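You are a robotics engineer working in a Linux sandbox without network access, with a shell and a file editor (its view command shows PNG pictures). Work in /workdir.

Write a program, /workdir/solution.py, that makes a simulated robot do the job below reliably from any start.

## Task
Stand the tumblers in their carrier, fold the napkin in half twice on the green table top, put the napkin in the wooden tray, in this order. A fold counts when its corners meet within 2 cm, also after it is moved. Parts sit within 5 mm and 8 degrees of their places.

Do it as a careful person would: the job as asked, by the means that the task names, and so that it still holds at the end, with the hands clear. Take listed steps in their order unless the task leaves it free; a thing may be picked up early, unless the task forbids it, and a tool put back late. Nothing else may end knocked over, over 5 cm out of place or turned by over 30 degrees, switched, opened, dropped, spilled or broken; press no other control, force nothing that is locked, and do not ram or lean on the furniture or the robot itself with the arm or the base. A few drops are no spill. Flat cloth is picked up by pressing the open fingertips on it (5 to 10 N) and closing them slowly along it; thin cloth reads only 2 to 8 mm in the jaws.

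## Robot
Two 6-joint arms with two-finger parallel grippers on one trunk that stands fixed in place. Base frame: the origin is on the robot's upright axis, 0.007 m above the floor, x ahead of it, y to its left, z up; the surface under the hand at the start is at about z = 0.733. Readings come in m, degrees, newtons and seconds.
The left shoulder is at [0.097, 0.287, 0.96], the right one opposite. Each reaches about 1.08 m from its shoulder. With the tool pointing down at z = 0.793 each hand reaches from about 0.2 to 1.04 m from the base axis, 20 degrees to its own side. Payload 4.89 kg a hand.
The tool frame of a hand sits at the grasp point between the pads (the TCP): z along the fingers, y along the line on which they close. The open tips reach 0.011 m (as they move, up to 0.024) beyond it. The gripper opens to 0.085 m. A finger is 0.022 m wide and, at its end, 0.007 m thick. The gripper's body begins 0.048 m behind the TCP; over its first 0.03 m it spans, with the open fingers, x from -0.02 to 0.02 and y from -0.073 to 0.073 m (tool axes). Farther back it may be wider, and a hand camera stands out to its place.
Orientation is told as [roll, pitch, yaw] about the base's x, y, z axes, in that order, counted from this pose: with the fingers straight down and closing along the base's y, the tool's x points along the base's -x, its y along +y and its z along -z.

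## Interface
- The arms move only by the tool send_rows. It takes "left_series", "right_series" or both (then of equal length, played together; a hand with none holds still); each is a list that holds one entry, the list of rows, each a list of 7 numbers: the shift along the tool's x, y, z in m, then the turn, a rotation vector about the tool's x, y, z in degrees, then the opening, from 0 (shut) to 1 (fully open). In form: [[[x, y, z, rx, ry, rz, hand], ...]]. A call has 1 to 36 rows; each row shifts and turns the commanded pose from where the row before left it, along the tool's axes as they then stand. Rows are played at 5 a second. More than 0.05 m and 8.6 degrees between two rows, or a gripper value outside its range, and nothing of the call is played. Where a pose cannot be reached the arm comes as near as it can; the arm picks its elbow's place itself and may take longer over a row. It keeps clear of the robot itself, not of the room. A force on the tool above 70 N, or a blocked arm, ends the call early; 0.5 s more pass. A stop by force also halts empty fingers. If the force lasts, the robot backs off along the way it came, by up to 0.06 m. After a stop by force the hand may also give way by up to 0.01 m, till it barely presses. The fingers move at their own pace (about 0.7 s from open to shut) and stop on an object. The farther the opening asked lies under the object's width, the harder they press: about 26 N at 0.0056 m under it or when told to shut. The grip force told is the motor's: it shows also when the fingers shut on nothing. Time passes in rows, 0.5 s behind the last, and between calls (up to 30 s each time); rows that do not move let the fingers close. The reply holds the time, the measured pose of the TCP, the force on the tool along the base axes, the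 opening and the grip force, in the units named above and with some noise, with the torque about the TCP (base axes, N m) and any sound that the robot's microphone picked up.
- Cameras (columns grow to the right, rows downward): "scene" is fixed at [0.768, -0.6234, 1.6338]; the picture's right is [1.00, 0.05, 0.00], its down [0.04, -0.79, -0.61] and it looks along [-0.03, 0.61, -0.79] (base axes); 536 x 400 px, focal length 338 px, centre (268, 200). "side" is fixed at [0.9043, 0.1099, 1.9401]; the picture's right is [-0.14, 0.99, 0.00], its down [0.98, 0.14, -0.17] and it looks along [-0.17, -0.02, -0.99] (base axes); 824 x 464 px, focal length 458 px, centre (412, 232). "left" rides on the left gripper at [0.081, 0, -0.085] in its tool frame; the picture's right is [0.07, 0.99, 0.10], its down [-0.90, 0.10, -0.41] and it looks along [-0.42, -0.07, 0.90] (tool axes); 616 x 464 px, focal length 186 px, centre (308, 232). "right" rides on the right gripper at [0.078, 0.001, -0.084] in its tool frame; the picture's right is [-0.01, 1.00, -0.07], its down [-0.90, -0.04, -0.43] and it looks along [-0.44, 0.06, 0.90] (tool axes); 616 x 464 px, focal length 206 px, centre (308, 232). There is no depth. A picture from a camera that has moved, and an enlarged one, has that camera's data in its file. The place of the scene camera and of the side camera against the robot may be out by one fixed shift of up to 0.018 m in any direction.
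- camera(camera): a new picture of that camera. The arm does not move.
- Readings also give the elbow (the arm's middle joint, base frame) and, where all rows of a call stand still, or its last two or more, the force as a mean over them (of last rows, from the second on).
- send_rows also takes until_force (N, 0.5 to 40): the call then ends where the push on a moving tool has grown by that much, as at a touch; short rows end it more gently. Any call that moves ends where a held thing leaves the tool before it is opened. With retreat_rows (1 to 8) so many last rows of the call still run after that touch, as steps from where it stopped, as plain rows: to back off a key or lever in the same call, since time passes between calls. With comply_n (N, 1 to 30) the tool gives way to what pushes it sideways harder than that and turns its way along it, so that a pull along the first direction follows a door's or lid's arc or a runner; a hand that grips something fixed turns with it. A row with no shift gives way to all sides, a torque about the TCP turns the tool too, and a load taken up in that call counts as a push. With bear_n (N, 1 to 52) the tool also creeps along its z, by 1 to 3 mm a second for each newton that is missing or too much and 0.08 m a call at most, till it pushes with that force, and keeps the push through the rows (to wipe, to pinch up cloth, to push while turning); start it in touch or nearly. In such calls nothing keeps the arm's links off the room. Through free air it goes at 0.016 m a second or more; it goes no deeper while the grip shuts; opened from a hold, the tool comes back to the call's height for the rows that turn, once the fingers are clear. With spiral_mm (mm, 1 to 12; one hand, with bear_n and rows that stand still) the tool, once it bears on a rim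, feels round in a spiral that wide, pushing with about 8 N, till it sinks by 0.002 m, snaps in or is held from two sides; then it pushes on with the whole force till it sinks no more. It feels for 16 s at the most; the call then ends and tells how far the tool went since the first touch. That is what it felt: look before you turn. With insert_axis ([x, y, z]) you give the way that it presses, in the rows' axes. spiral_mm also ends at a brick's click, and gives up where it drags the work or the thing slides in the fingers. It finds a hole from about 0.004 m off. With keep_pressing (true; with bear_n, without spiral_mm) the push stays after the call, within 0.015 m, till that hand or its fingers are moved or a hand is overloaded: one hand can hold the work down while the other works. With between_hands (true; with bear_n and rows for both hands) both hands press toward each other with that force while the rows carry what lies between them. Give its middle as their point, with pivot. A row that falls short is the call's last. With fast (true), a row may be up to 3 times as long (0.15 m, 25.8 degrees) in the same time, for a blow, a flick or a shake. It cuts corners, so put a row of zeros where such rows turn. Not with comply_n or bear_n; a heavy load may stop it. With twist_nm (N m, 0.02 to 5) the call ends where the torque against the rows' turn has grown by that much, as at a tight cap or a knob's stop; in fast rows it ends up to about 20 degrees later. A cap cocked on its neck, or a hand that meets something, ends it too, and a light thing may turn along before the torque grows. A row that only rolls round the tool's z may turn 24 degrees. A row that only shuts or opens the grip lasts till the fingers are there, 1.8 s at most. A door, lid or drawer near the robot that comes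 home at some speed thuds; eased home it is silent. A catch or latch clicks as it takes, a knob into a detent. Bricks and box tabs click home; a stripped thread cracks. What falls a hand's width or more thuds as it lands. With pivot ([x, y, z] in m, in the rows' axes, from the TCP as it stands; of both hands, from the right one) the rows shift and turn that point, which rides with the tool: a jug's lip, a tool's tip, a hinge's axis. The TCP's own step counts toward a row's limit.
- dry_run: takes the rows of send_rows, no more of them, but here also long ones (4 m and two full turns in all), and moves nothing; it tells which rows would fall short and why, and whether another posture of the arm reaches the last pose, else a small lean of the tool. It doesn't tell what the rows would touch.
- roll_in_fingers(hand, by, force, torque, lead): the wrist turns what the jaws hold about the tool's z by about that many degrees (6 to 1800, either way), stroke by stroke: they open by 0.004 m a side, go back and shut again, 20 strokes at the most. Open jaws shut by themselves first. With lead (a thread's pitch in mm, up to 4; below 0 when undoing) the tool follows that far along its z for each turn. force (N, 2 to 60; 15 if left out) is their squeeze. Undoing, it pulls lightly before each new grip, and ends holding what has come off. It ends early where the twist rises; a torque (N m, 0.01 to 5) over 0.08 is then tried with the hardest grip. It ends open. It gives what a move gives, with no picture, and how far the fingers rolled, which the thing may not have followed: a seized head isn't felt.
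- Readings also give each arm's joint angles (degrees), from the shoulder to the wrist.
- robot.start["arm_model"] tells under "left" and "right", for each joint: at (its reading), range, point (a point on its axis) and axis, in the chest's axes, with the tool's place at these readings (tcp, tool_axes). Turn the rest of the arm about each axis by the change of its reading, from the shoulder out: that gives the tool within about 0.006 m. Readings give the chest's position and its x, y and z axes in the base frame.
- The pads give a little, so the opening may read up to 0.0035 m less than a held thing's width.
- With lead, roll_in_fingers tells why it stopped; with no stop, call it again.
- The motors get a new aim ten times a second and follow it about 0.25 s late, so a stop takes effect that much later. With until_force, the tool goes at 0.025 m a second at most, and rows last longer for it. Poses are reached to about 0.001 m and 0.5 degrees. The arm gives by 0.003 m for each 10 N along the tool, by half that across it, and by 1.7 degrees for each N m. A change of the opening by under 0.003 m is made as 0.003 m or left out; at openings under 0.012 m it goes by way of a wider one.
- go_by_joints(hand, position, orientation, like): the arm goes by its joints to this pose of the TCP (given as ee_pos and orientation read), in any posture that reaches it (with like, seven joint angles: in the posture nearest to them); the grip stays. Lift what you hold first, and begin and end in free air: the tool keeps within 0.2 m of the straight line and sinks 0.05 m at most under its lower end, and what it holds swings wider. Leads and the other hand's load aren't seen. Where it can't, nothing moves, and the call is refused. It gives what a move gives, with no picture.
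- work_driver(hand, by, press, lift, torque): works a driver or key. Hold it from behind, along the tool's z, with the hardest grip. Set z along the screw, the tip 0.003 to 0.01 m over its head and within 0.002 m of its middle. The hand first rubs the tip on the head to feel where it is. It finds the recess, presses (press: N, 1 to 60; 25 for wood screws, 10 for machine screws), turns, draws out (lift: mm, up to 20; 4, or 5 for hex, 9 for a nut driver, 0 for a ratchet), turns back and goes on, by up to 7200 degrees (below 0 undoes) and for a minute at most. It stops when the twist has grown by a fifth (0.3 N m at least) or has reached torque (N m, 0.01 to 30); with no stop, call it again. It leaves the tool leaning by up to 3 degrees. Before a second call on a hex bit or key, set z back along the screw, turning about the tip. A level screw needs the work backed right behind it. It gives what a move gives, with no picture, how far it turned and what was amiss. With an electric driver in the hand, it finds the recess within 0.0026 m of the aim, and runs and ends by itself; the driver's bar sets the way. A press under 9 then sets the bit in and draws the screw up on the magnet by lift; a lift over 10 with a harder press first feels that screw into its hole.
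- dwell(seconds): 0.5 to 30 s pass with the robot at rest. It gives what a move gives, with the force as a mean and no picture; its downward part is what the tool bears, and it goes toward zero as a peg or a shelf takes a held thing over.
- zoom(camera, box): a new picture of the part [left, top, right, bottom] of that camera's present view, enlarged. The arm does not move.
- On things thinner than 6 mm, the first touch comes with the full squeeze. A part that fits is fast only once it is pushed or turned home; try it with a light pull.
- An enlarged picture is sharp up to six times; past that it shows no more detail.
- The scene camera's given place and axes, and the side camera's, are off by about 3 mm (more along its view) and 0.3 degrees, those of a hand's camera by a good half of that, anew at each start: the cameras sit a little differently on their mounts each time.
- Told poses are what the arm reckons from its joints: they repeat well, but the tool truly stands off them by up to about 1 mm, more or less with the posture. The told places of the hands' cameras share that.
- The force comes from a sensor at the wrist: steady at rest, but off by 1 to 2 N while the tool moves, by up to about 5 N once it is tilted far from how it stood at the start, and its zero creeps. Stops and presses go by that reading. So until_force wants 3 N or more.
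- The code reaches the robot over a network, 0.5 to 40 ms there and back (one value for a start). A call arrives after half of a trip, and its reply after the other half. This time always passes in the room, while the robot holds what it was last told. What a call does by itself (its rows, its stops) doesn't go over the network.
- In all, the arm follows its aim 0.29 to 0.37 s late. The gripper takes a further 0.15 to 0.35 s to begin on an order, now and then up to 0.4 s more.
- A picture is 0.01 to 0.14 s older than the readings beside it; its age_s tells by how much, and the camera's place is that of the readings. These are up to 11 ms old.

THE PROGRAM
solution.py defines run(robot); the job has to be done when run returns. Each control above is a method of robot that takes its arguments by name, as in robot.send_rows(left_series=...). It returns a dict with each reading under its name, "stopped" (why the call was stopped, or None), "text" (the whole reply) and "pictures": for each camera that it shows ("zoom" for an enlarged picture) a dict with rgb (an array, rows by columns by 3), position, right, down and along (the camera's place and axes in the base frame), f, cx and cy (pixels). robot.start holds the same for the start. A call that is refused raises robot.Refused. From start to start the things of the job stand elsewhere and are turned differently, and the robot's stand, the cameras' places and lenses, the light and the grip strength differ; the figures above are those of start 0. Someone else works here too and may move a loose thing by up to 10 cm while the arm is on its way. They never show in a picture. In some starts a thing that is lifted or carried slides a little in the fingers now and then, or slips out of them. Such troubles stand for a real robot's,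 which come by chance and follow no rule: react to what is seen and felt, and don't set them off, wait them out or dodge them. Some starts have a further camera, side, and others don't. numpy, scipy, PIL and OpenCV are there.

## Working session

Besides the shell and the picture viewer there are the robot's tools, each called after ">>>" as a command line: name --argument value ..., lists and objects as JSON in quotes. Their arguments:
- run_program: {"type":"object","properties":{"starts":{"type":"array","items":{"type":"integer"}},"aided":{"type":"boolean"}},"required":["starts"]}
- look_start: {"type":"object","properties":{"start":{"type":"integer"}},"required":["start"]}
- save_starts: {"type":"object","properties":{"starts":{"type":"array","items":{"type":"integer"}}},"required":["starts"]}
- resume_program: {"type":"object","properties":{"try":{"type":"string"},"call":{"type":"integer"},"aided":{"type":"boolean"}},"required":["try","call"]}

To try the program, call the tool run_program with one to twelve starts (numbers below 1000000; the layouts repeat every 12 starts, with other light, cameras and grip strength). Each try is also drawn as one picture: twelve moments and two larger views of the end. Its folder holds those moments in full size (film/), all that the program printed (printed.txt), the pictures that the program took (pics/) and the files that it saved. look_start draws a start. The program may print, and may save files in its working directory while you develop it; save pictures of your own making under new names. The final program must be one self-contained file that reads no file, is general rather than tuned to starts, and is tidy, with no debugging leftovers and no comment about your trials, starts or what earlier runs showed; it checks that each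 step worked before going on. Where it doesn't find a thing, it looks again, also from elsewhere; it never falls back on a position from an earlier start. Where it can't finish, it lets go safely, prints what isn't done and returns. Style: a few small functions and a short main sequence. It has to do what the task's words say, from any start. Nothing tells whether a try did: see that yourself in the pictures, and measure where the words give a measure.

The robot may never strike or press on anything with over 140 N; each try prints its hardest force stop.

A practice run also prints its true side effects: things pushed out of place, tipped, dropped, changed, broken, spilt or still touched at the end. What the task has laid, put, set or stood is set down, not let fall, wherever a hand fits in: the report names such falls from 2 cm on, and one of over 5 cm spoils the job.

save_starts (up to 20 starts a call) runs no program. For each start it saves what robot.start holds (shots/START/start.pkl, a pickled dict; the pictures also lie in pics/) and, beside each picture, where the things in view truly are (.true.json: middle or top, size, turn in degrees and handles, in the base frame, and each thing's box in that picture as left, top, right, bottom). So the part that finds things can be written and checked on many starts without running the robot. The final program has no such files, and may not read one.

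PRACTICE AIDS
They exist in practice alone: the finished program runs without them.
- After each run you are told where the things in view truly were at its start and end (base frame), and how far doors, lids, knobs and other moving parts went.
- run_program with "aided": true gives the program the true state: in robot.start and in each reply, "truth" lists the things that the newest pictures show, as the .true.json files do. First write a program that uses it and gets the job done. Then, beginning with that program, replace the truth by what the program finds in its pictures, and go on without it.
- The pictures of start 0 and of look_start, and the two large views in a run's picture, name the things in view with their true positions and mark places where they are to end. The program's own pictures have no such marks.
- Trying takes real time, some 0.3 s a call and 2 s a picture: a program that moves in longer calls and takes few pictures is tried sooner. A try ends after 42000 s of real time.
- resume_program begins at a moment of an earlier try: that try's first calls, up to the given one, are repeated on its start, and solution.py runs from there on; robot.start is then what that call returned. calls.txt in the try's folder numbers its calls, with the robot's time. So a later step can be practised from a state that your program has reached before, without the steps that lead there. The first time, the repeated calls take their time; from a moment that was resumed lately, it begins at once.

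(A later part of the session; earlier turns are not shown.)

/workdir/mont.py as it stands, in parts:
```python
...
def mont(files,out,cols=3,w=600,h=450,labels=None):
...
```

View /workdir/v/a.png

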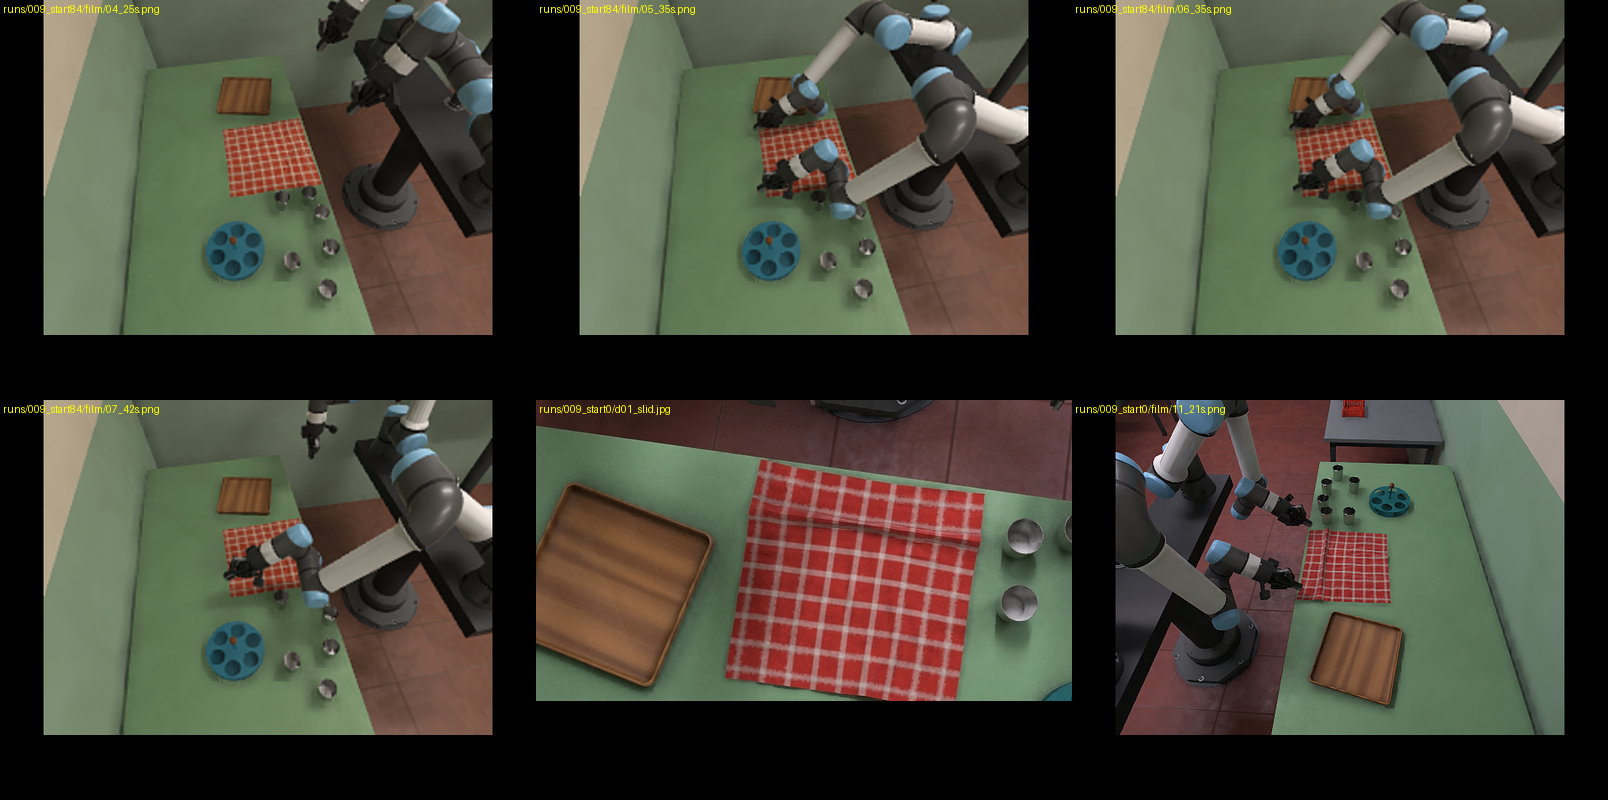

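```bash
cd /workdir && ls && ls runs dev
```

```text
dev
mont.py
pics
runs
shots
show.sh
solution.py
start0
summ.py
v
dev:
e1.py
e2.py
e3.py
e4.py
e5.py
e6.py
ids.py
lib0.py
lib1.py
mkids.py

runs:
002_start3
003_start0
005_start0
005_start12
005_start24
005_start36
005_start48
005_start60
006_start0
006_start24
006_start36
006_start48
006_start72
006_start84
007_start0
007_start24
007_start36
007_start48
007_start60
007_start84
008_start0
009_start0
009_start24
009_start36
009_start48
009_start60
009_start84
```

```bash
cd /workdir && cat dev/lib0.py dev/lib1.py dev/e6.py; cat mont.py show.sh summ.py
```

```text
import numpy as np, pickle, time, cv2
from scipy.spatial.transform import Rotation as Rot
DOWN = np.diag([-1.0, 1.0, -1.0])
LOG=open('log.txt','w')
np.set_printoptions(precision=3,suppress=True,linewidth=200)
def log(*a): print(*a,file=LOG,flush=True)
def rot(r): return Rot.from_euler('xyz', r, degrees=True).as_matrix() @ DOWN
def attitude(yaw, lean=0.0, toward=None):
    toward = yaw if toward is None else toward
    t=np.radians(toward)
    return Rot.from_rotvec(np.array([np.sin(t),-np.cos(t),0])*lean,degrees=True).as_matrix()@rot([0,0,yaw])
def tipreach(w):
    s=(w/2-0.005)/0.05715
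    return 0.024-0.05715*(1-np.sqrt(1-s*s))
def stretch(h,p,R):
    s=1 if h=='left' else -1
    w=np.array(p)-0.242*R[:,2]-[0.06,0.42*s,0.96]
    a=np.arctan2(w[1],w[0])+s*np.arcsin(0.1335/np.hypot(w[0],w[1]))
    n=np.array([-np.sin(a),np.cos(a),0])
    ax=np.cross(R[:,2],n); ax/=np.linalg.norm(ax)
    q=w-0.0998*ax; q-=n*(q@n)
    return np.linalg.norm(q)
class Bot:
    def __init__(s,robot):
        s.r=robot; s.last=robot.start; s.n=0
        if 'left_ee_pos' not in s.last: s.last=robot.dwell(seconds=0.5)
        s.g={h:min(1,s.last[h+'_grip_width']/0.085) if s.last[h+'_grip_force']<5 else 0 for h in ('left','right')}
    def pose(s,h): return np.array(s.last[h+'_ee_pos']),rot(s.last[h+'_orientation'])
    def play(s,paths,**kw):
        n=len(next(iter(paths.values())))
        for k in range(0,n,36):
            a={}
            for h,path in paths.items():
                p0,R0=s.pose(h); rows=[]
                for p,R,g in path[k:k+36]:
                    rows.append([*(R0.T@(p-p0)),*Rot.from_matrix(R0.T@R).as_rotvec(degrees=True),g]); p0,R0=p,R; s.g[h]=g
                a[h+'_series']=[np.array(rows).tolist()]
            t=time.time()
            s.last=s.r.send_rows(**a,**kw)
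            extra=[l for l in s.last['text'].split('\n') if not l.startswith(('time','left_','right_','chest')) and 'joints allow' not in l]
            log('t',s.last['time'],'real %.1f'%(time.time()-t),kw,*[(h,s.last[h+'_ee_pos'],s.last[h+'_force'],s.last[h+'_grip_width']) for h in paths],s.last['stopped'],extra)
        return s.last
    def move(s,goals,step=0.04,**kw):
        n=1
        for h,(p,R,g) in goals.items():
            p0,R0=s.pose(h)
            n=max(n,int(max(np.linalg.norm(p-p0)/step,Rot.from_matrix(R0.T@R).magnitude()/np.radians(8)))+1)
        paths={}
        for h,(p,R,g) in goals.items():
            p0,R0=s.pose(h); rv=Rot.from_matrix(R0.T@R).as_rotvec()
            paths[h]=[(p0+(p-p0)*u,R0@Rot.from_rotvec(rv*u).as_matrix(),s.g[h] if g is None else g) for u in np.arange(1,n+1)/n]
        return s.play(paths,**kw)
    def grip(s,hands,gs,**kw):
        return s.play({h:[(*s.pose(h),g) for g in gs] for h in hands},**kw)
    def snap(s,cam,centre=None,rad=0.3,tag=''):
        if centre is None: rep=s.r.camera(camera=cam); pic=rep['pictures'][cam]
        else:
            if not hasattr(s,'fixed'): s.fixed={}
            if cam not in s.fixed: s.fixed[cam]=s.r.start['pictures'].get(cam) or s.r.camera(camera=cam)['pictures'][cam]
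            c=s.fixed[cam]; d=np.array(centre)-c['position']; z=d@c['along']
            u=c['cx']+c['f']*(d@c['right'])/z; v=c['cy']+c['f']*(d@c['down'])/z; r=c['f']*rad/z
            H,W=c['rgb'].shape[:2]
            rep=s.r.zoom(camera=cam,box=[int(max(0,u-r)),int(max(0,v-r*.75)),int(min(W,u+r)),int(min(H,v+r*.75))]); pic=rep['pictures']['zoom']
        s.n+=1; cv2.imwrite('d%02d_%s.jpg'%(s.n,tag),pic['rgb'][:,:,::-1])
        s.truth=rep.get('truth')
        if s.truth:
            n=s.thing('napkin')
            if n: log('SNAP',s.n,tag,np.array(n['own_corners']).tolist(),n['top_z'],n['lies_open'])
        return pic
    def thing(s,name):
        l=[t for t in s.truth if t['name']==name]
        return l[0] if l else None
def pinch(b,grips,zt,w=0.04,force=7):
    g=w/0.085
    b.move({h:(np.array([*xy,zt+0.06])-R[:,2]*tipreach(w),R,g) for h,(xy,R) in grips.items()})
    b.move({h:(np.array([*xy,zt+0.022])-R[:,2]*tipreach(w),R,g) for h,(xy,R) in grips.items()})
    for h,(xy,R) in grips.items():
        b.move({h:(np.array([*xy,zt-0.01])-R[:,2]*tipreach(w),R,g)},step=0.004,until_force=4)
        b.grip([h],[g,g]+list(np.linspace(g,0,9))+[0,0],bear_n=force)
def unit(a): return np.array([np.cos(np.radians(a)),np.sin(np.radians(a))])
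def ang(v): return np.degrees(np.arctan2(v[1],v[0]))
class Hold:
    # hands: {h:(lateral offset, yaw rel. to inward dir, splay)}
    def __init__(s,b,zt,hands): s.b=b; s.zt=zt; s.hands=hands
    def poses(s,xy,z,a,lean,g=0):
        out={}
        for h,(off,yaw,splay) in s.hands.items():
            R=attitude(a+yaw,splay,a-90*np.sign(off))
            R=Rot.from_rotvec(np.array([*unit(a-90),0])*lean,degrees=True).as_matrix()@R
            out[h]=(np.array([*(xy+unit(a+90)*off),s.zt+z])-R[:,2]*0.024,R,g)
        return out
    def pinch(s,xy,a,w,force):
        b=s.b; g=w/0.085
        b.move(s.poses(xy,0.13,a,0,g)); b.move(s.poses(xy,0.005,a,0,g),step=0.025)
        b.grip(list(s.hands),[g,g]+list(np.linspace(g,0.15,int(w/0.009)))+[0],bear_n=force)
        s.q=np.array([*xy,0,a,0.])
    def take(s,edge,a,d,out=0.006,force=7):
        w=d+out; xy=edge+unit(a)*(d-w/2)
        s.b.move(s.poses(xy,0.13,a,0,w/0.085))
        P=s.poses(xy,0,a,0)
        pinch(s.b,{h:((p+R[:,2]*0.024)[:2],R) for h,(p,R,g) in P.items()},s.zt,w=w,force=force)
        s.q=np.array([*xy,0,a,0.])
    def go(s,pts,step=0.02):
        paths={h:[] for h in s.hands}
        for q in pts:
            q=np.array(q,float); n=int(max(np.linalg.norm((q-s.q)[:3])/step,np.linalg.norm((q-s.q)[3:])/6))+1
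            for r in np.linspace(s.q,q,n+1)[1:]:
                for h,P in s.poses(r[:2],*r[2:]).items(): paths[h].append(P)
            s.q=q
        s.b.play(paths)
    def release(s,g=0.4):
        b=s.b
        b.grip(list(s.hands),[g])
        q=s.q; back=np.array([*(-unit(q[3])*np.sin(np.radians(q[4]))),np.cos(np.radians(q[4]))])
        b.move({h:(b.pose(h)[0]+back*0.07,b.pose(h)[1],None) for h in s.hands},step=0.015)
def home(b,zt,hands):
    b.move({h:(b.pose(h)[0]+[0,0,0.08],b.pose(h)[1],None) for h in hands})
    for h in hands[::-1]: b.move({h:(np.array([0.5,0.35 if h=='left' else -0.3,zt+0.2]),attitude(0),None)})
def corners(b): return np.array(b.thing('napkin')['own_corners'])[:,:2]
def run(robot):
    try: main(robot)
    except Exception as e:
        import traceback; log(traceback.format_exc()); print('ERR',e)
def slide(b,zt,h,c0,c1,turn,yaw0,via=None,force=5):
    g=0.9; tip=tipreach(g*0.085)
    b.move({h:(np.array([*c0,zt+0.13]),attitude(yaw0),g)}); b.move({h:(np.array([*c0,zt+0.008+tip]),attitude(yaw0),g)},step=0.025)
    b.grip([h],[g]*3,bear_n=force)
    z=b.pose(h)[0][2]
    Q=[np.array([*c0,0])]+([np.array([*via,0]),np.array([*via,turn])] if via is not None else [])+[np.array([*c1,turn])]
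    path=[]
    for q0,q1 in zip(Q,Q[1:]):
        n=int(max(np.linalg.norm((q1-q0)[:2])/0.015,abs(q1[2]-q0[2])/7))+1
        path+=[(np.array([*q[:2],z]),attitude(yaw0+q[2]),g) for q in np.linspace(q0,q1,n+1)[1:]]
    b.play({h:path},bear_n=force)
    home(b,zt,[h])
class Face(Hold):
    def poses(s,xy,z,a,lean,g=0):
        out={}
        for h,(off,yaw,splay) in s.hands.items():
            R=attitude(a+yaw,splay,a-90*np.sign(off))
            R=Rot.from_rotvec(np.array([*unit(a-90),0])*lean,degrees=True).as_matrix()@R
            out[h]=(np.array([*(xy+unit(a+90)*off),s.zt+z])-R[:,2]*0.024,R,g)
        return out
    def take(s,xy,a,lean=65):
        b=s.b; u=unit(a)
        b.move(s.poses(xy-u*0.06,0.1,a,lean,0.5)); b.move(s.poses(xy-u*0.05,0.002,a,lean,0.5)); b.move(s.poses(xy,0.002,a,lean,0.5),step=0.015)
        b.grip(list(s.hands),[0.25,0,0])
        s.q=np.array([*xy,0.002,a,lean])
    def release(s):
        b=s.b; x,y,z,a,lean=s.q; u=unit(a); xy=s.q[:2]
        b.move(s.poses(xy,z+0.002,a,lean,0.12)); b.grip(list(s.hands),[0.12])
        b.move(s.poses(xy-u*0.045,z+0.012,a,lean,0.12),step=0.008)
def sfold(b,H,foot,a,L,d,low,mid,shots):
    u=unit(a); q=H.q; Lh=L-d
    H.go([(*(q[:2]+u*0.03),0.08,a,45),(*(q[:2]+u*0.10),0.25,a,30),(*(q[:2]+u*0.06),Lh,a,30),(*(foot-u*0.04),Lh+0.02,a,30)],step=0.025)
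    if shots: b.snap('scene',mid,tag='hang')
    H.go([(*(foot-u*0.03),Lh+0.005,a,30),(*(foot+u*0.06),Lh-0.03,a,30),(*(foot+u*0.21),L/2-d-0.005,a,30)])
    b.snap('scene',mid,tag='half')
    c=corners(b)[low]; 
    if low==[2,3]: c=c.mean(0)+u*d
    else: c=c.mean(0)+u*d+unit(a+90)*0.087
    p0=H.q[:2]
    H.go([(*(p0+(c-p0)*np.sin(t)),0.013+(L/2-d-0.018)*np.cos(t)**1.3,a,30+25*np.sin(t)) for t in np.linspace(0,np.pi/2,9)[1:]],step=0.015)
    H.release()
def main(robot):
    k=which(robot)//12
    tr=k%3
    log('variant',tr)
    b=Bot(robot); b.truth=robot.start['truth']
    tb=b.thing('green table top'); zt=tb['top'][2]; xe=tb['top'][0]-0.352; tray=b.thing('tea tray')
    C=corners(b); L=0.357; mid=[0.72,0.0,zt+0.05]; a=0
    e=C[:2].mean(0); y=e[1]
    slide(b,zt,'left',e+[0.13,0],np.array([xe-0.022+0.13,y]),0,0)
    b.snap('side',mid,tag='slid')
    H=Face(b,zt,{'left':(0.158,-90,0),'right':(-0.158,90,0)})
    H.take(np.array([xe-0.003,y]),0)
    sfold(b,H,np.array([xe+0.01,y]),0,L,0.019,[2,3],mid,False); home(b,zt,['left','right'])
    b.snap('side',mid,tag='fold1'); C=corners(b)
    c=C.mean(0)+[0.087,0]; a=ang(C[0]+C[3]-C[1]-C[2])-90
    slide(b,zt,'left',c,np.array([xe-0.022+0.1765,y]),90-a,-45,via=np.array([xe+0.18,y]))
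    b.snap('side',mid,tag='turned'); C=corners(b)
    y=C[[0,3],1].mean()+0.087
    H=Face(b,zt,{'left':(0.069,-90,15),'right':(-0.069,90,15)})
    H.take(np.array([xe-0.005,y]),0)
    sfold(b,H,np.array([xe+0.01,y]),0,0.353,0.017,[1,2],mid,False); home(b,zt,['left','right'])
    b.snap('side',mid,tag='fold2'); C=corners(b)
    c=C.mean(0)+0.087
    half=0.087 if tr==1 else 0.123; d=0.02 if tr==1 else 0.033
    y=0.04
    slide(b,zt,'right',c,np.array([xe-d-0.003+half,y]),0 if tr==1 else -45,20)
    b.snap('side',mid,tag='fold2')
    H=Face(b,zt,{'right':(0,90,0)})
    H.take(np.array([xe-0.003,y]),0); q=H.q
    T=np.array(tray['top'][:2]); at=tray['yaw']+(0 if tr==1 else 45); at+=90*round((35-at)/90); u=unit(at); Lh=2*half-d
    end=T-u*(half-d)
    if tr<2:
        H.go([(q[0]+0.04,y,0.1,0,20),(q[0]+0.12,y,Lh+0.04,0,0),(*(T+u*0.0),Lh+0.04,at,10),(*(T+u*(half+0.02)),Lh+0.03,at,25)])
        b.snap('scene',[*T,zt+0.1],tag='hang')
        H.go([(*(T+u*(half+0.02)),Lh+0.008,at,25),(*(T+u*(half-0.06)),Lh-0.025,at,25),(*(end+u*0.015),0.05,at,40),(*end,0.016,at,45)],step=0.015)
    else:
        H.go([(q[0]+0.04,y,0.1,0,70),(q[0]+0.12,y,Lh+0.04,0,85),(*(T+u*(half+0.02)),Lh+0.03,at,85)])
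        b.snap('scene',[*T,zt+0.1],tag='hang')
        H.go([(*(T+u*(half+0.02)),Lh+0.0,at,85),(*(T+u*(half-0.06)),Lh-0.035,at,85),(*(end+u*0.015),0.06,at,60),(*end,0.016,at,45)],step=0.015)
    H.release(); home(b,zt,['right'])
    b.snap('side',[*T,zt],rad=0.25,tag='end')
import sys
from PIL import Image, ImageDraw
def mont(files,out,cols=3,w=600,h=450,labels=None):
    rows=(len(files)+cols-1)//cols
    M=Image.new('RGB',(cols*w,rows*h))
    for i,f in enumerate(files):
        im=Image.open(f).convert('RGB') if isinstance(f,str) else Image.fromarray(f)
        s=min(w/im.width,h/im.height)
        im=im.resize((int(im.width*s),int(im.height*s)),Image.LANCZOS)
        ImageDraw.Draw(im).text((3,3),labels[i] if labels else (f[-32:] if isinstance(f,str) else str(i)),fill=(255,255,0))
        M.paste(im,((i%cols)*w,(i//cols)*h))
    M.save(out)
if __name__=='__main__':
    mont(sys.argv[5:],sys.argv[1],int(sys.argv[2]),int(sys.argv[3]),int(sys.argv[4]))
#!/bin/bash
# show.sh RUN_PREFIX [cols w h] : montage of the debug pictures
d=$(ls -d runs/$1* | tail -1); python3 mont.py v/a.png ${2:-4} ${3:-480} ${4:-360} $d/d[0-9]*.jpg
import sys,glob,re,numpy as np
for d in sorted(glob.glob('runs/%s*'%sys.argv[1]),key=lambda s:int(re.findall(r'\d+',s)[-1])):
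    out=[d[5:]];T=0
    for l in open(d+'/log.txt'):
        if l.startswith('variant'): out.append(l.strip())
        m=re.search(r'real ([\d.]+)',l)
        if m: T+=float(m[1])
        if 0: out.append('w'+','.join(re.findall(r'\], ([\d.]+)\)',l)))
        if l.startswith('t ') and 'changed by as much' not in l and not l.strip().endswith('None []'): out.append('!!'+l.split()[1]+l.split(') ',1)[-1].split(') ')[-1][:110].strip())
        if l.startswith('SNAP'):
            tag=l.split()[2]; C=np.array(eval(l[l.index('[['):l.index(']]')+2]))*1000
            if tag in('fold1','turned'): out.append(tag+' %s %s'%((C[0]-C[3]).round(),(C[1]-C[2]).round()))
            if tag in('fold2','end'): out.append('\n     %s max %.0f %s top %s'%(tag,np.linalg.norm(C[:,None]-C[None],axis=2).max(),(C-C.mean(0)).round().astype(int).tolist(),l.split()[-2]))
    print(*out,'real %.0f'%T)
```

View /workdir/start0/pics/000_scene.png

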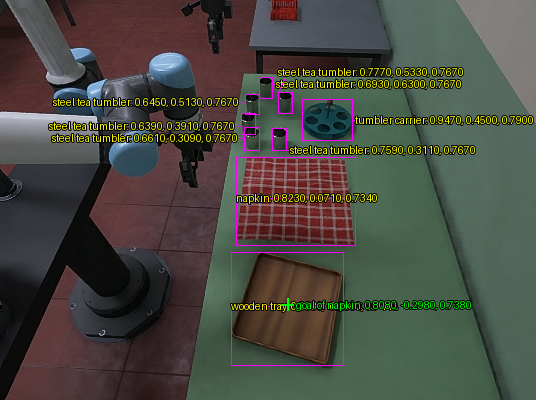

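```bash
cd /workdir && python3 -c "
import json,glob
for s in [0,1,2]:
    f=sorted(glob.glob('shots/%d/pics/*side*.true.json'%s)+glob.glob('shots/%d/*side*.true.json'%s))
    print(f)
    T=json.load(open(f[0]))['things']
    for t in T:
        if 'carrier' in t['name'] or s==0: print(json.dumps(t))
"; ls shots/0 shots/0/pics; cat dev/ids.py | head -c 600; cat dev/mkids.py
```

```text
['shots/0/pics/000_side.true.json']
{"name": "tumbler carrier", "centre": [0.947, 0.45, 0.79], "size": [0.192, 0.192, 0.114], "yaw": -45.0, "tilt": 0, "foot_top_z": [0.733, 0.847], "box": [508, 308, 588, 387]}
{"name": "steel tea tumbler", "centre": [0.661, 0.309, 0.767], "size": [0.054, 0.052, 0.069], "yaw": -81.0, "tilt": 0, "foot_top_z": [0.733, 0.802], "box": [494, 213, 519, 237]}
{"name": "steel tea tumbler", "centre": [0.639, 0.391, 0.767], "size": [0.054, 0.052, 0.069], "yaw": -85.0, "tilt": 0, "foot_top_z": [0.733, 0.802], "box": [526, 209, 552, 233]}
{"name": "steel tea tumbler", "centre": [0.693, 0.63, 0.767], "size": [0.054, 0.052, 0.069], "yaw": -56.0, "tilt": 0, "foot_top_z": [0.733, 0.802], "box": [615, 243, 647, 266]}
{"name": "steel tea tumbler", "centre": [0.759, 0.311, 0.767], "size": [0.054, 0.052, 0.069], "yaw": -90.0, "tilt": 0, "foot_top_z": [0.733, 0.802], "box": [491, 252, 516, 274]}
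{"name": "steel tea tumbler", "centre": [0.645, 0.513, 0.767], "size": [0.054, 0.052, 0.069], "yaw": -174.0, "tilt": 0, "foot_top_z": [0.733, 0.802], "box": [572, 218, 601, 241]}
{"name": "steel tea tumbler", "centre": [0.777, 0.533, 0.767], "size": [0.054, 0.052, 0.069], "yaw": -83.0, "tilt": 0, "foot_top_z": [0.733, 0.802], "box": [576, 271, 605, 293]}
{"name": "napkin", "centre": [0.823, 0.071, 0.734], "corners": [[1.002, 0.247, 0.733], [0.645, 0.248, 0.733], [0.644, -0.105, 0.733], [1.001, -0.106, 0.733]], "top_z": 0.745, "own_corners": [[0.645, 0.248, 0.733], [0.644, -0.105, 0.733], [1.001, -0.106, 0.733], [1.002, 0.247, 0.733]], "lies_open": 1.0, "box": [326, 201, 481, 357]}
{"name": "green table top", "top": [0.938, 0.091, 0.733], "size": [1.38, 0.7], "yaw": -90.0}
{"name": "tea tray", "top": [0.808, -0.298, 0.738], "size": [0.237, 0.237], "yaw": -103.0}
{"name": "wooden tray", "centre": [0.808, -0.298, 0.744], "size": [0.247, 0.247, 0.022], "yaw": -103.0, "tilt": 0, "foot_top_z": [0.733, 0.755], "box": [203, 192, 327, 311]}
['shots/1/pics/000_side.true.json']
{"name": "tumbler carrier", "centre": [0.914, 0.455, 0.805], "size": [0.193, 0.193, 0.115], "yaw": -90.0, "tilt": 0, "foot_top_z": [0.748, 0.863], "box": [529, 237, 617, 322]}
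['shots/2/pics/000_side.true.json']
{"name": "tumbler carrier", "centre": [0.897, 0.402, 0.806], "size": [0.201, 0.201, 0.119], "yaw": 96.0, "tilt": 0, "foot_top_z": [0.746, 0.865], "box": [462, 127, 534, 197]}
shots/0:
pics
start.pkl

shots/0/pics:
000_left.json
000_left.png
000_left.true.json
000_right.json
000_right.png
000_right.true.json
000_scene.json
000_scene.png
000_scene.true.json
000_side.json
000_side.png
000_side.true.json
IDS={(373.0, 1.0261): 3, (340.5, 0.8839): 84, (353.8, 0.8069): 108, (357.4, 0.7694): 39, (379.7, 1.0004): 23, (441.8, 0.9116): 33, (348.7, 0.9993): 8, (333.7, 0.8857): 5, (514.5, 0.9077): 17, (376.3, 0.9299): 132, (379.5, 0.9534): 27, (320.0, 0.9623): 21, (434.4, 1.0641): 9, (404.3, 1.0531): 48, (355.6, 1.0492): 2, (366.6, 1.0429): 11, (549.5, 0.9533): 13, (302.7, 0.9468): 6, (398.4, 1.1002): 14, (330.0, 1.0705): 19, (418.0, 1.0478): 29, (407.6, 1.0864): 60, (430.7, 1.1679): 72, (374.0, 1.0382): 24, (415.5, 1.0814): 36, (347.0, 0.8003): 120, (343.2, 0.8367): 41, (337.7, 1.1732): 7, (337.6, 0.7import pickle,glob
ids={}
for f in glob.glob('shots/*/start.pkl'):
    d=pickle.load(open(f,'rb')); p=d['pictures']
    ids[(p['scene']['f'],float(p['scene']['position'][0]))]=int(f.split('/')[1])
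    if 'side' not in p: print('no side',f)
open('dev/ids.py','w').write('IDS=%r\ndef which(robot):\n    p=robot.start["pictures"].get("scene") or robot.camera(camera="scene")["pictures"]["scene"]\n    return IDS[(p["f"],float(p["position"][0]))]\n'%ids)
```

```bash
cd /workdir && ls runs/002_start3 runs/002_start3/pics runs/003_start0; python3 mont.py v/a.png 4 480 270 $(for i in 0 1 2 3 4 5 6 7 8 9 10 11; do ls shots/$i/pics/*side.png; done)
```

```text
runs/002_start3:
calls.txt
film
film.png
log.pkl
pics
printed.txt
solution.py

runs/002_start3/pics:
000_left.json
000_left.png
000_right.json
000_right.png
000_scene.json
000_scene.png
000_side.json
000_side.png
002_left.json
002_left.png
004_left.json
004_left.png
007_left.json
007_left.png
009_left.json
009_left.png
011_left.json
011_left.png
012_zoom.json
012_zoom.png
015_left.json
015_left.png
018_right.json
018_right.png
021_right.json
021_right.png
023_zoom.json
023_zoom.png

runs/003_start0:
calls.txt
d01_start.jpg
d02_pinched.jpg
d03_pinched.jpg
d04_a45.jpg
d05_a90.jpg
d06_.jpg
d07_a135.jpg
d08_a180.jpg
d09_.jpg
d10_open.jpg
d11_end.jpg
d12_end.jpg
film
film.png
log.txt
pics
printed.txt
solution.py
```

View /workdir/v/a.png

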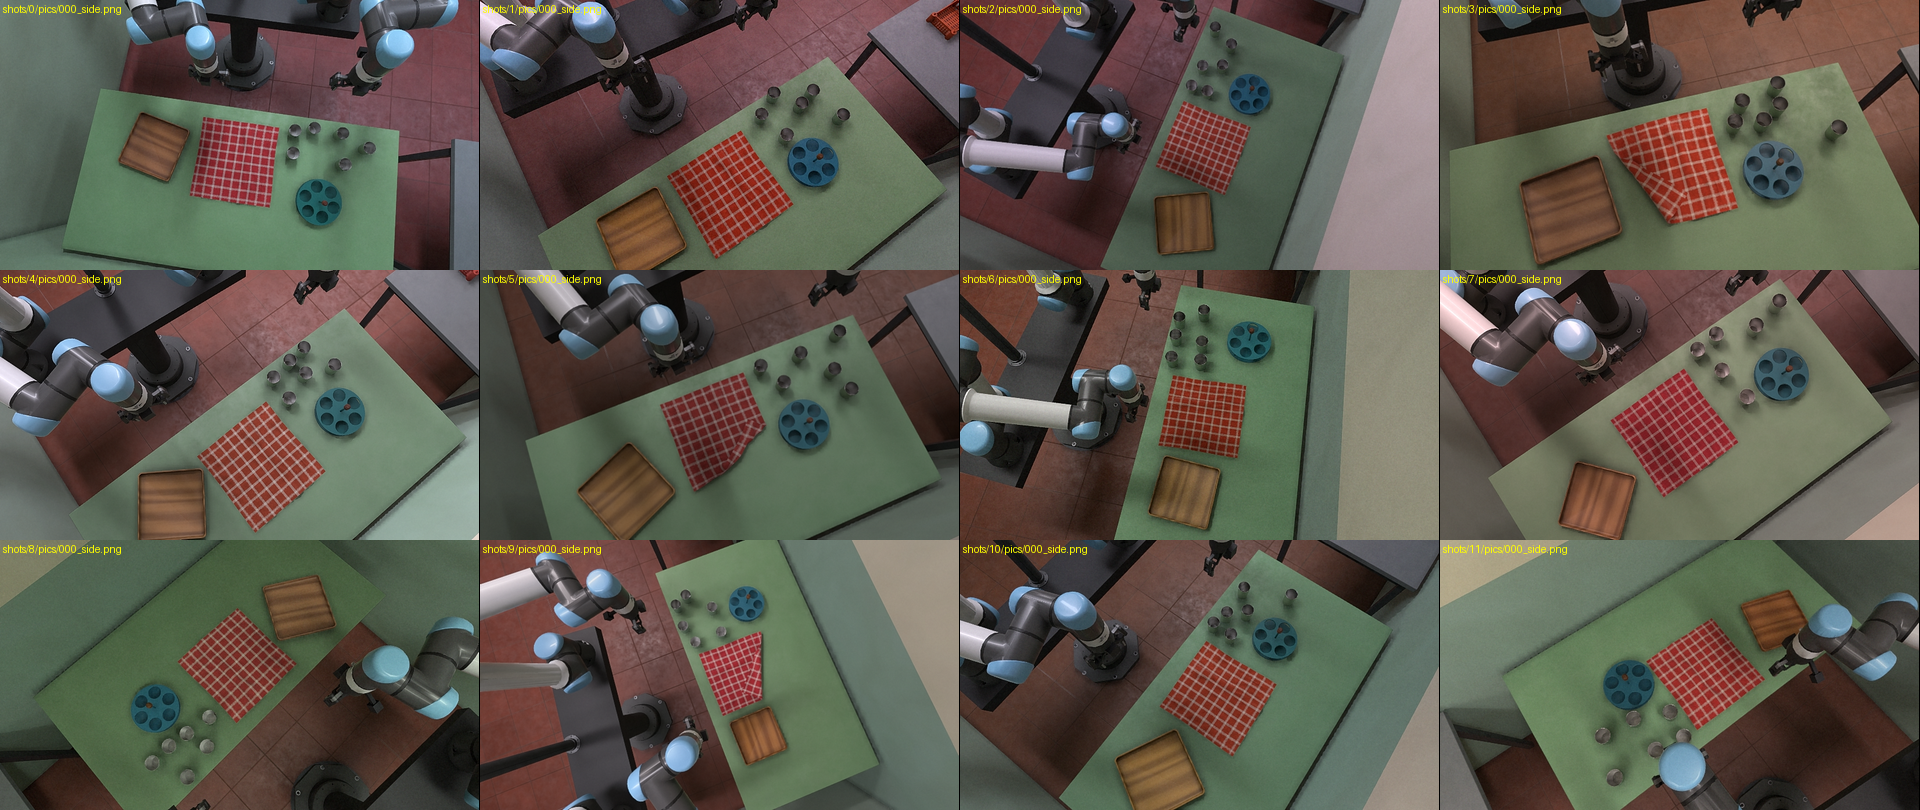

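```bash
cd /workdir && python3 mont.py v/a.png 3 616 464 runs/002_start3/pics/0{00,02,04,07,09,11,15}_left.png runs/002_start3/pics/012_zoom.png runs/002_start3/pics/018_right.png; cat runs/002_start3/calls.txt | cut -c1-150 | head -30; cat runs/002_start3/pics/009_left.json
```

```text
1 2.7 s send_rows
2 2.7 s camera
3 4.9 s send_rows
4 4.9 s camera
5 6.3 s send_rows
6 6.3 s camera
7 8.1 s send_rows
8 8.1 s camera
9 10.0 s send_rows
10 10.0 s camera
11 10.0 s zoom
12 12.7 s send_rows
13 12.7 s camera
14 14.5 s send_rows
15 16.4 s send_rows
16 16.4 s camera
17 17.8 s send_rows
18 17.8 s camera
19 21.2 s send_rows
20 21.2 s zoom
21 21.2 s dry_run
22 21.2 s dry_run
23 21.2 s dry_run
24 21.2 s dry_run
{"position": [0.817, 0.3378, 1.0404], "right": [-0.0317, 0.9967, -0.0747], "down": [0.8787, 0.0634, 0.4732], "along": [0.4764, -0.0507, -0.8778], "f": 213.0, "cx": 308.0, "cy": 232.0, "age_s": 0.028}
```

View /workdir/v/a.png

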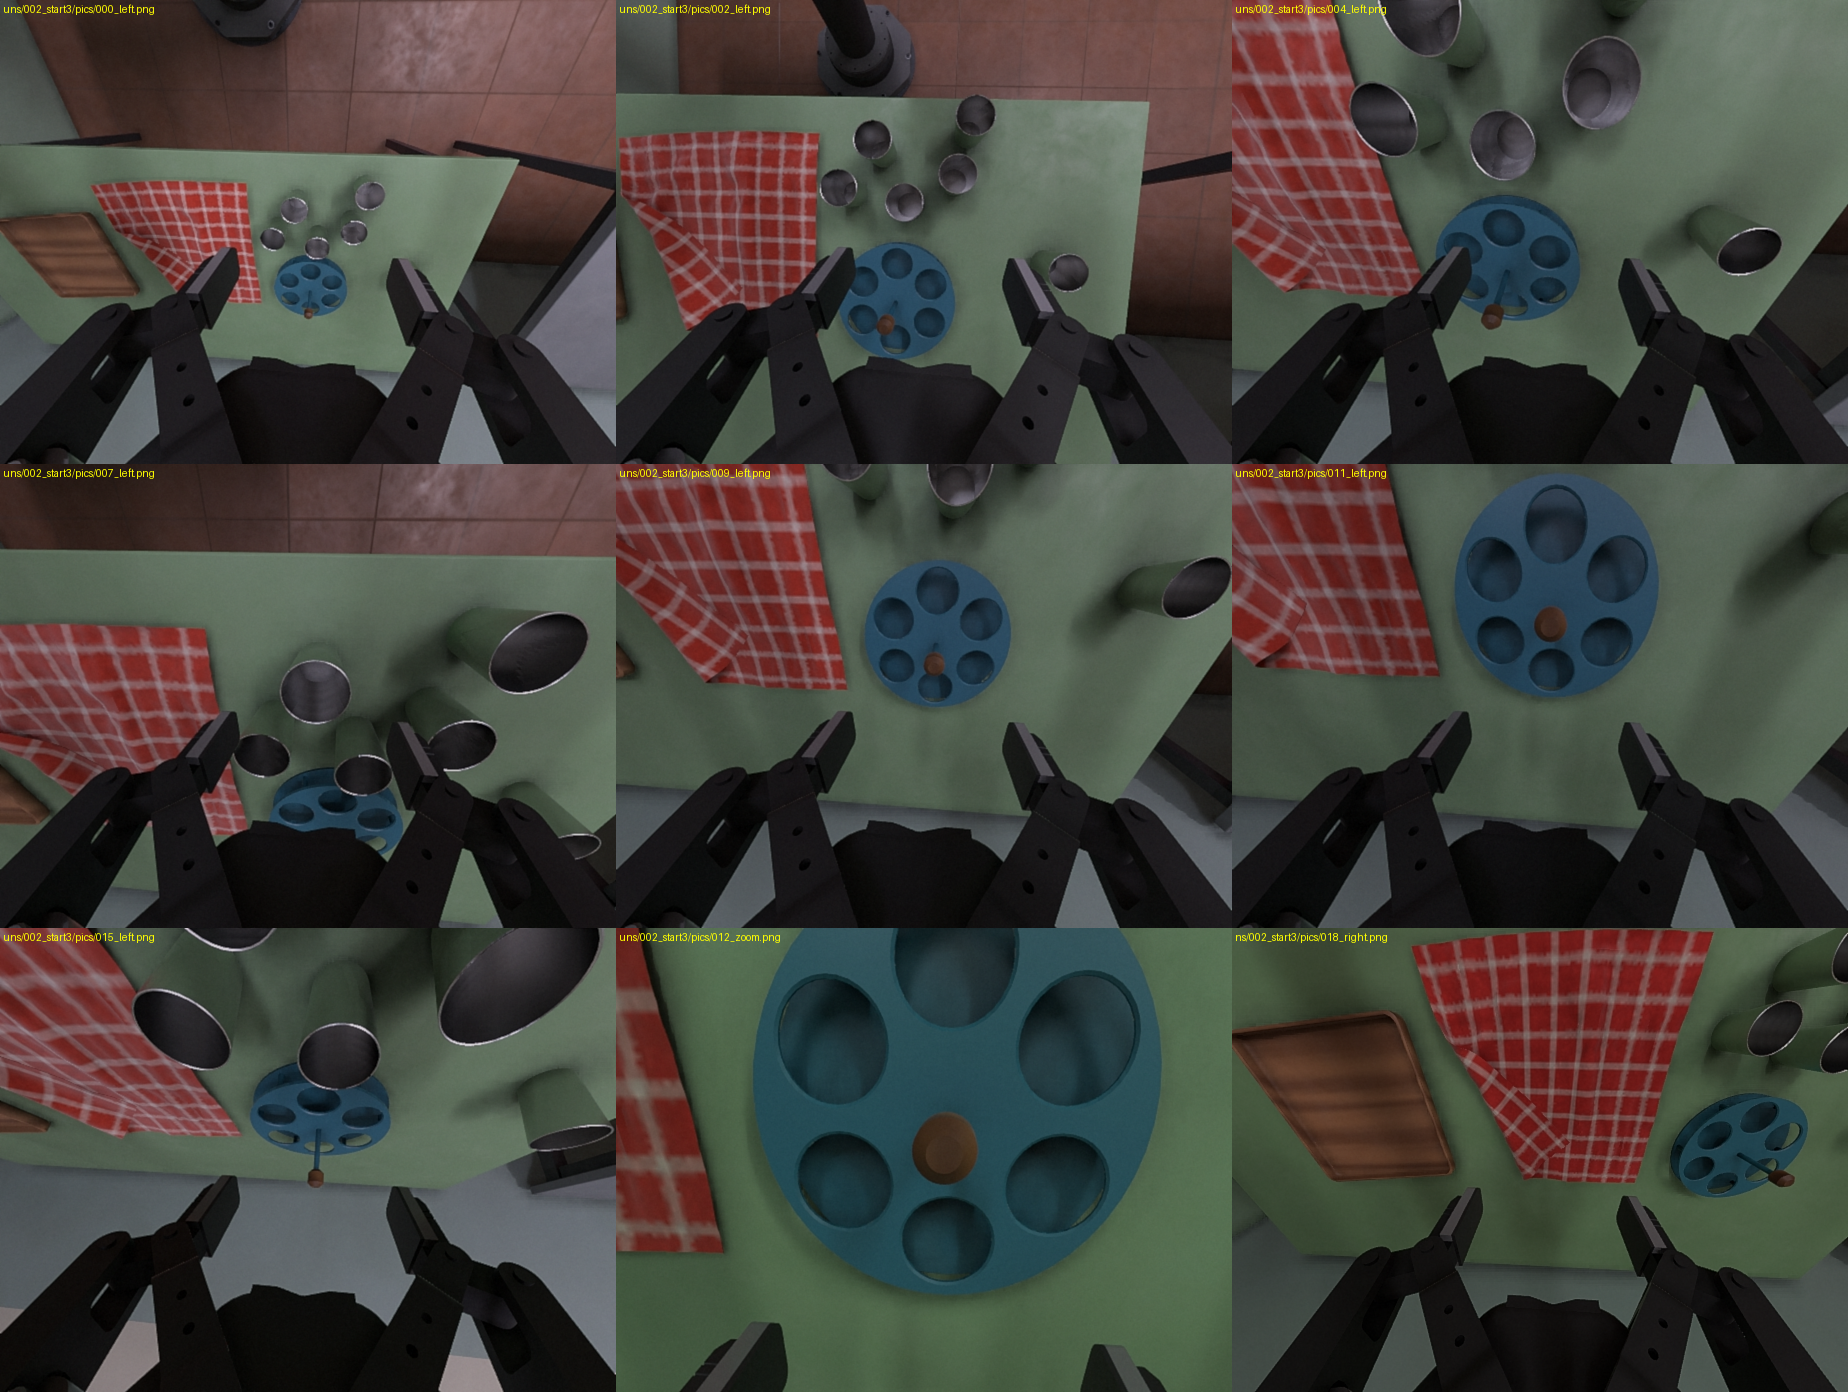

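```bash
cd /workdir && cat > vlib.py <<'EOF'
import numpy as np, cv2, json, glob, pickle
np.set_printoptions(precision=4,suppress=True,linewidth=200)
def load(f):
    f=f.replace('.png','').replace('.json','')
    d=json.load(open(f+'.json')); d={k:(np.array(v) if isinstance(v,list) else v) for k,v in d.items()}
    d['rgb']=cv2.imread(f+'.png')[:,:,::-1].copy(); return d
def proj(pic,P):
    d=np.asarray(P,float)-pic['position']; z=d@pic['along']
    return np.stack([pic['cx']+pic['f']*(d@pic['right'])/z-0.5,pic['cy']+pic['f']*(d@pic['down'])/z-0.5],-1)
def rect(pic,c,z,half,res):
    n=int(2*half/res); a=(np.arange(n)-n/2+.5)*res
    X,Y=np.meshgrid(c[0]+a,c[1]+a,indexing='ij')
    uv=proj(pic,np.stack([X,Y,np.full_like(X,z)],-1)).astype(np.float32)
    return cv2.remap(pic['rgb'],uv[...,0],uv[...,1],cv2.INTER_CUBIC)
def truth(s):
    out={}
    for f in sorted(glob.glob('shots/%d/pics/*.true.json'%s)):
        for t in json.load(open(f))['things']:
            k=(t['name'],tuple(t.get('centre',t.get('top'))))
            out[k]=t
    return list(out.values())
def named(T,n): return [t for t in T if t['name']==n]
EOF
python3 -c "
from vlib import *
from mont import mont
T=truth(3); c=named(T,'tumbler carrier')[0]; print(c, named(T,'steel tea tumbler')[0])
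zt=c['foot_top_z'][0]
ims=[];lab=[]
for z in (0.03,0.035,0.04):
  for n in ['009_left','012_zoom','015_left','018_right']:
    p=load('runs/002_start3/pics/'+n); im=rect(p,c['centre'],zt+z,0.12,0.0005); im=np.clip(im*1.8,0,255).astype(np.uint8)
    cv2.circle(im,(240,240),int(c['size'][0]/2/0.0005),(255,255,0),1); cv2.circle(im,(240,240),int(0.064/0.0005),(255,255,0),1)
    ims.append(im);lab.append('%s %.3f'%(n,z))
mont(ims,'v/a.png',4,480,480,lab)
"
```

```text
{'name': 'tumbler carrier', 'centre': [0.892, 0.333, 0.792], 'size': [0.188, 0.188, 0.112], 'yaw': -178.0, 'tilt': 0, 'foot_top_z': [0.736, 0.848], 'box': [521, 242, 626, 344]} {'name': 'steel tea tumbler', 'centre': [0.654, 0.296, 0.77], 'size': [0.053, 0.051, 0.068], 'yaw': 33.0, 'tilt': 0, 'foot_top_z': [0.736, 0.804], 'box': [504, 160, 534, 197]}
```

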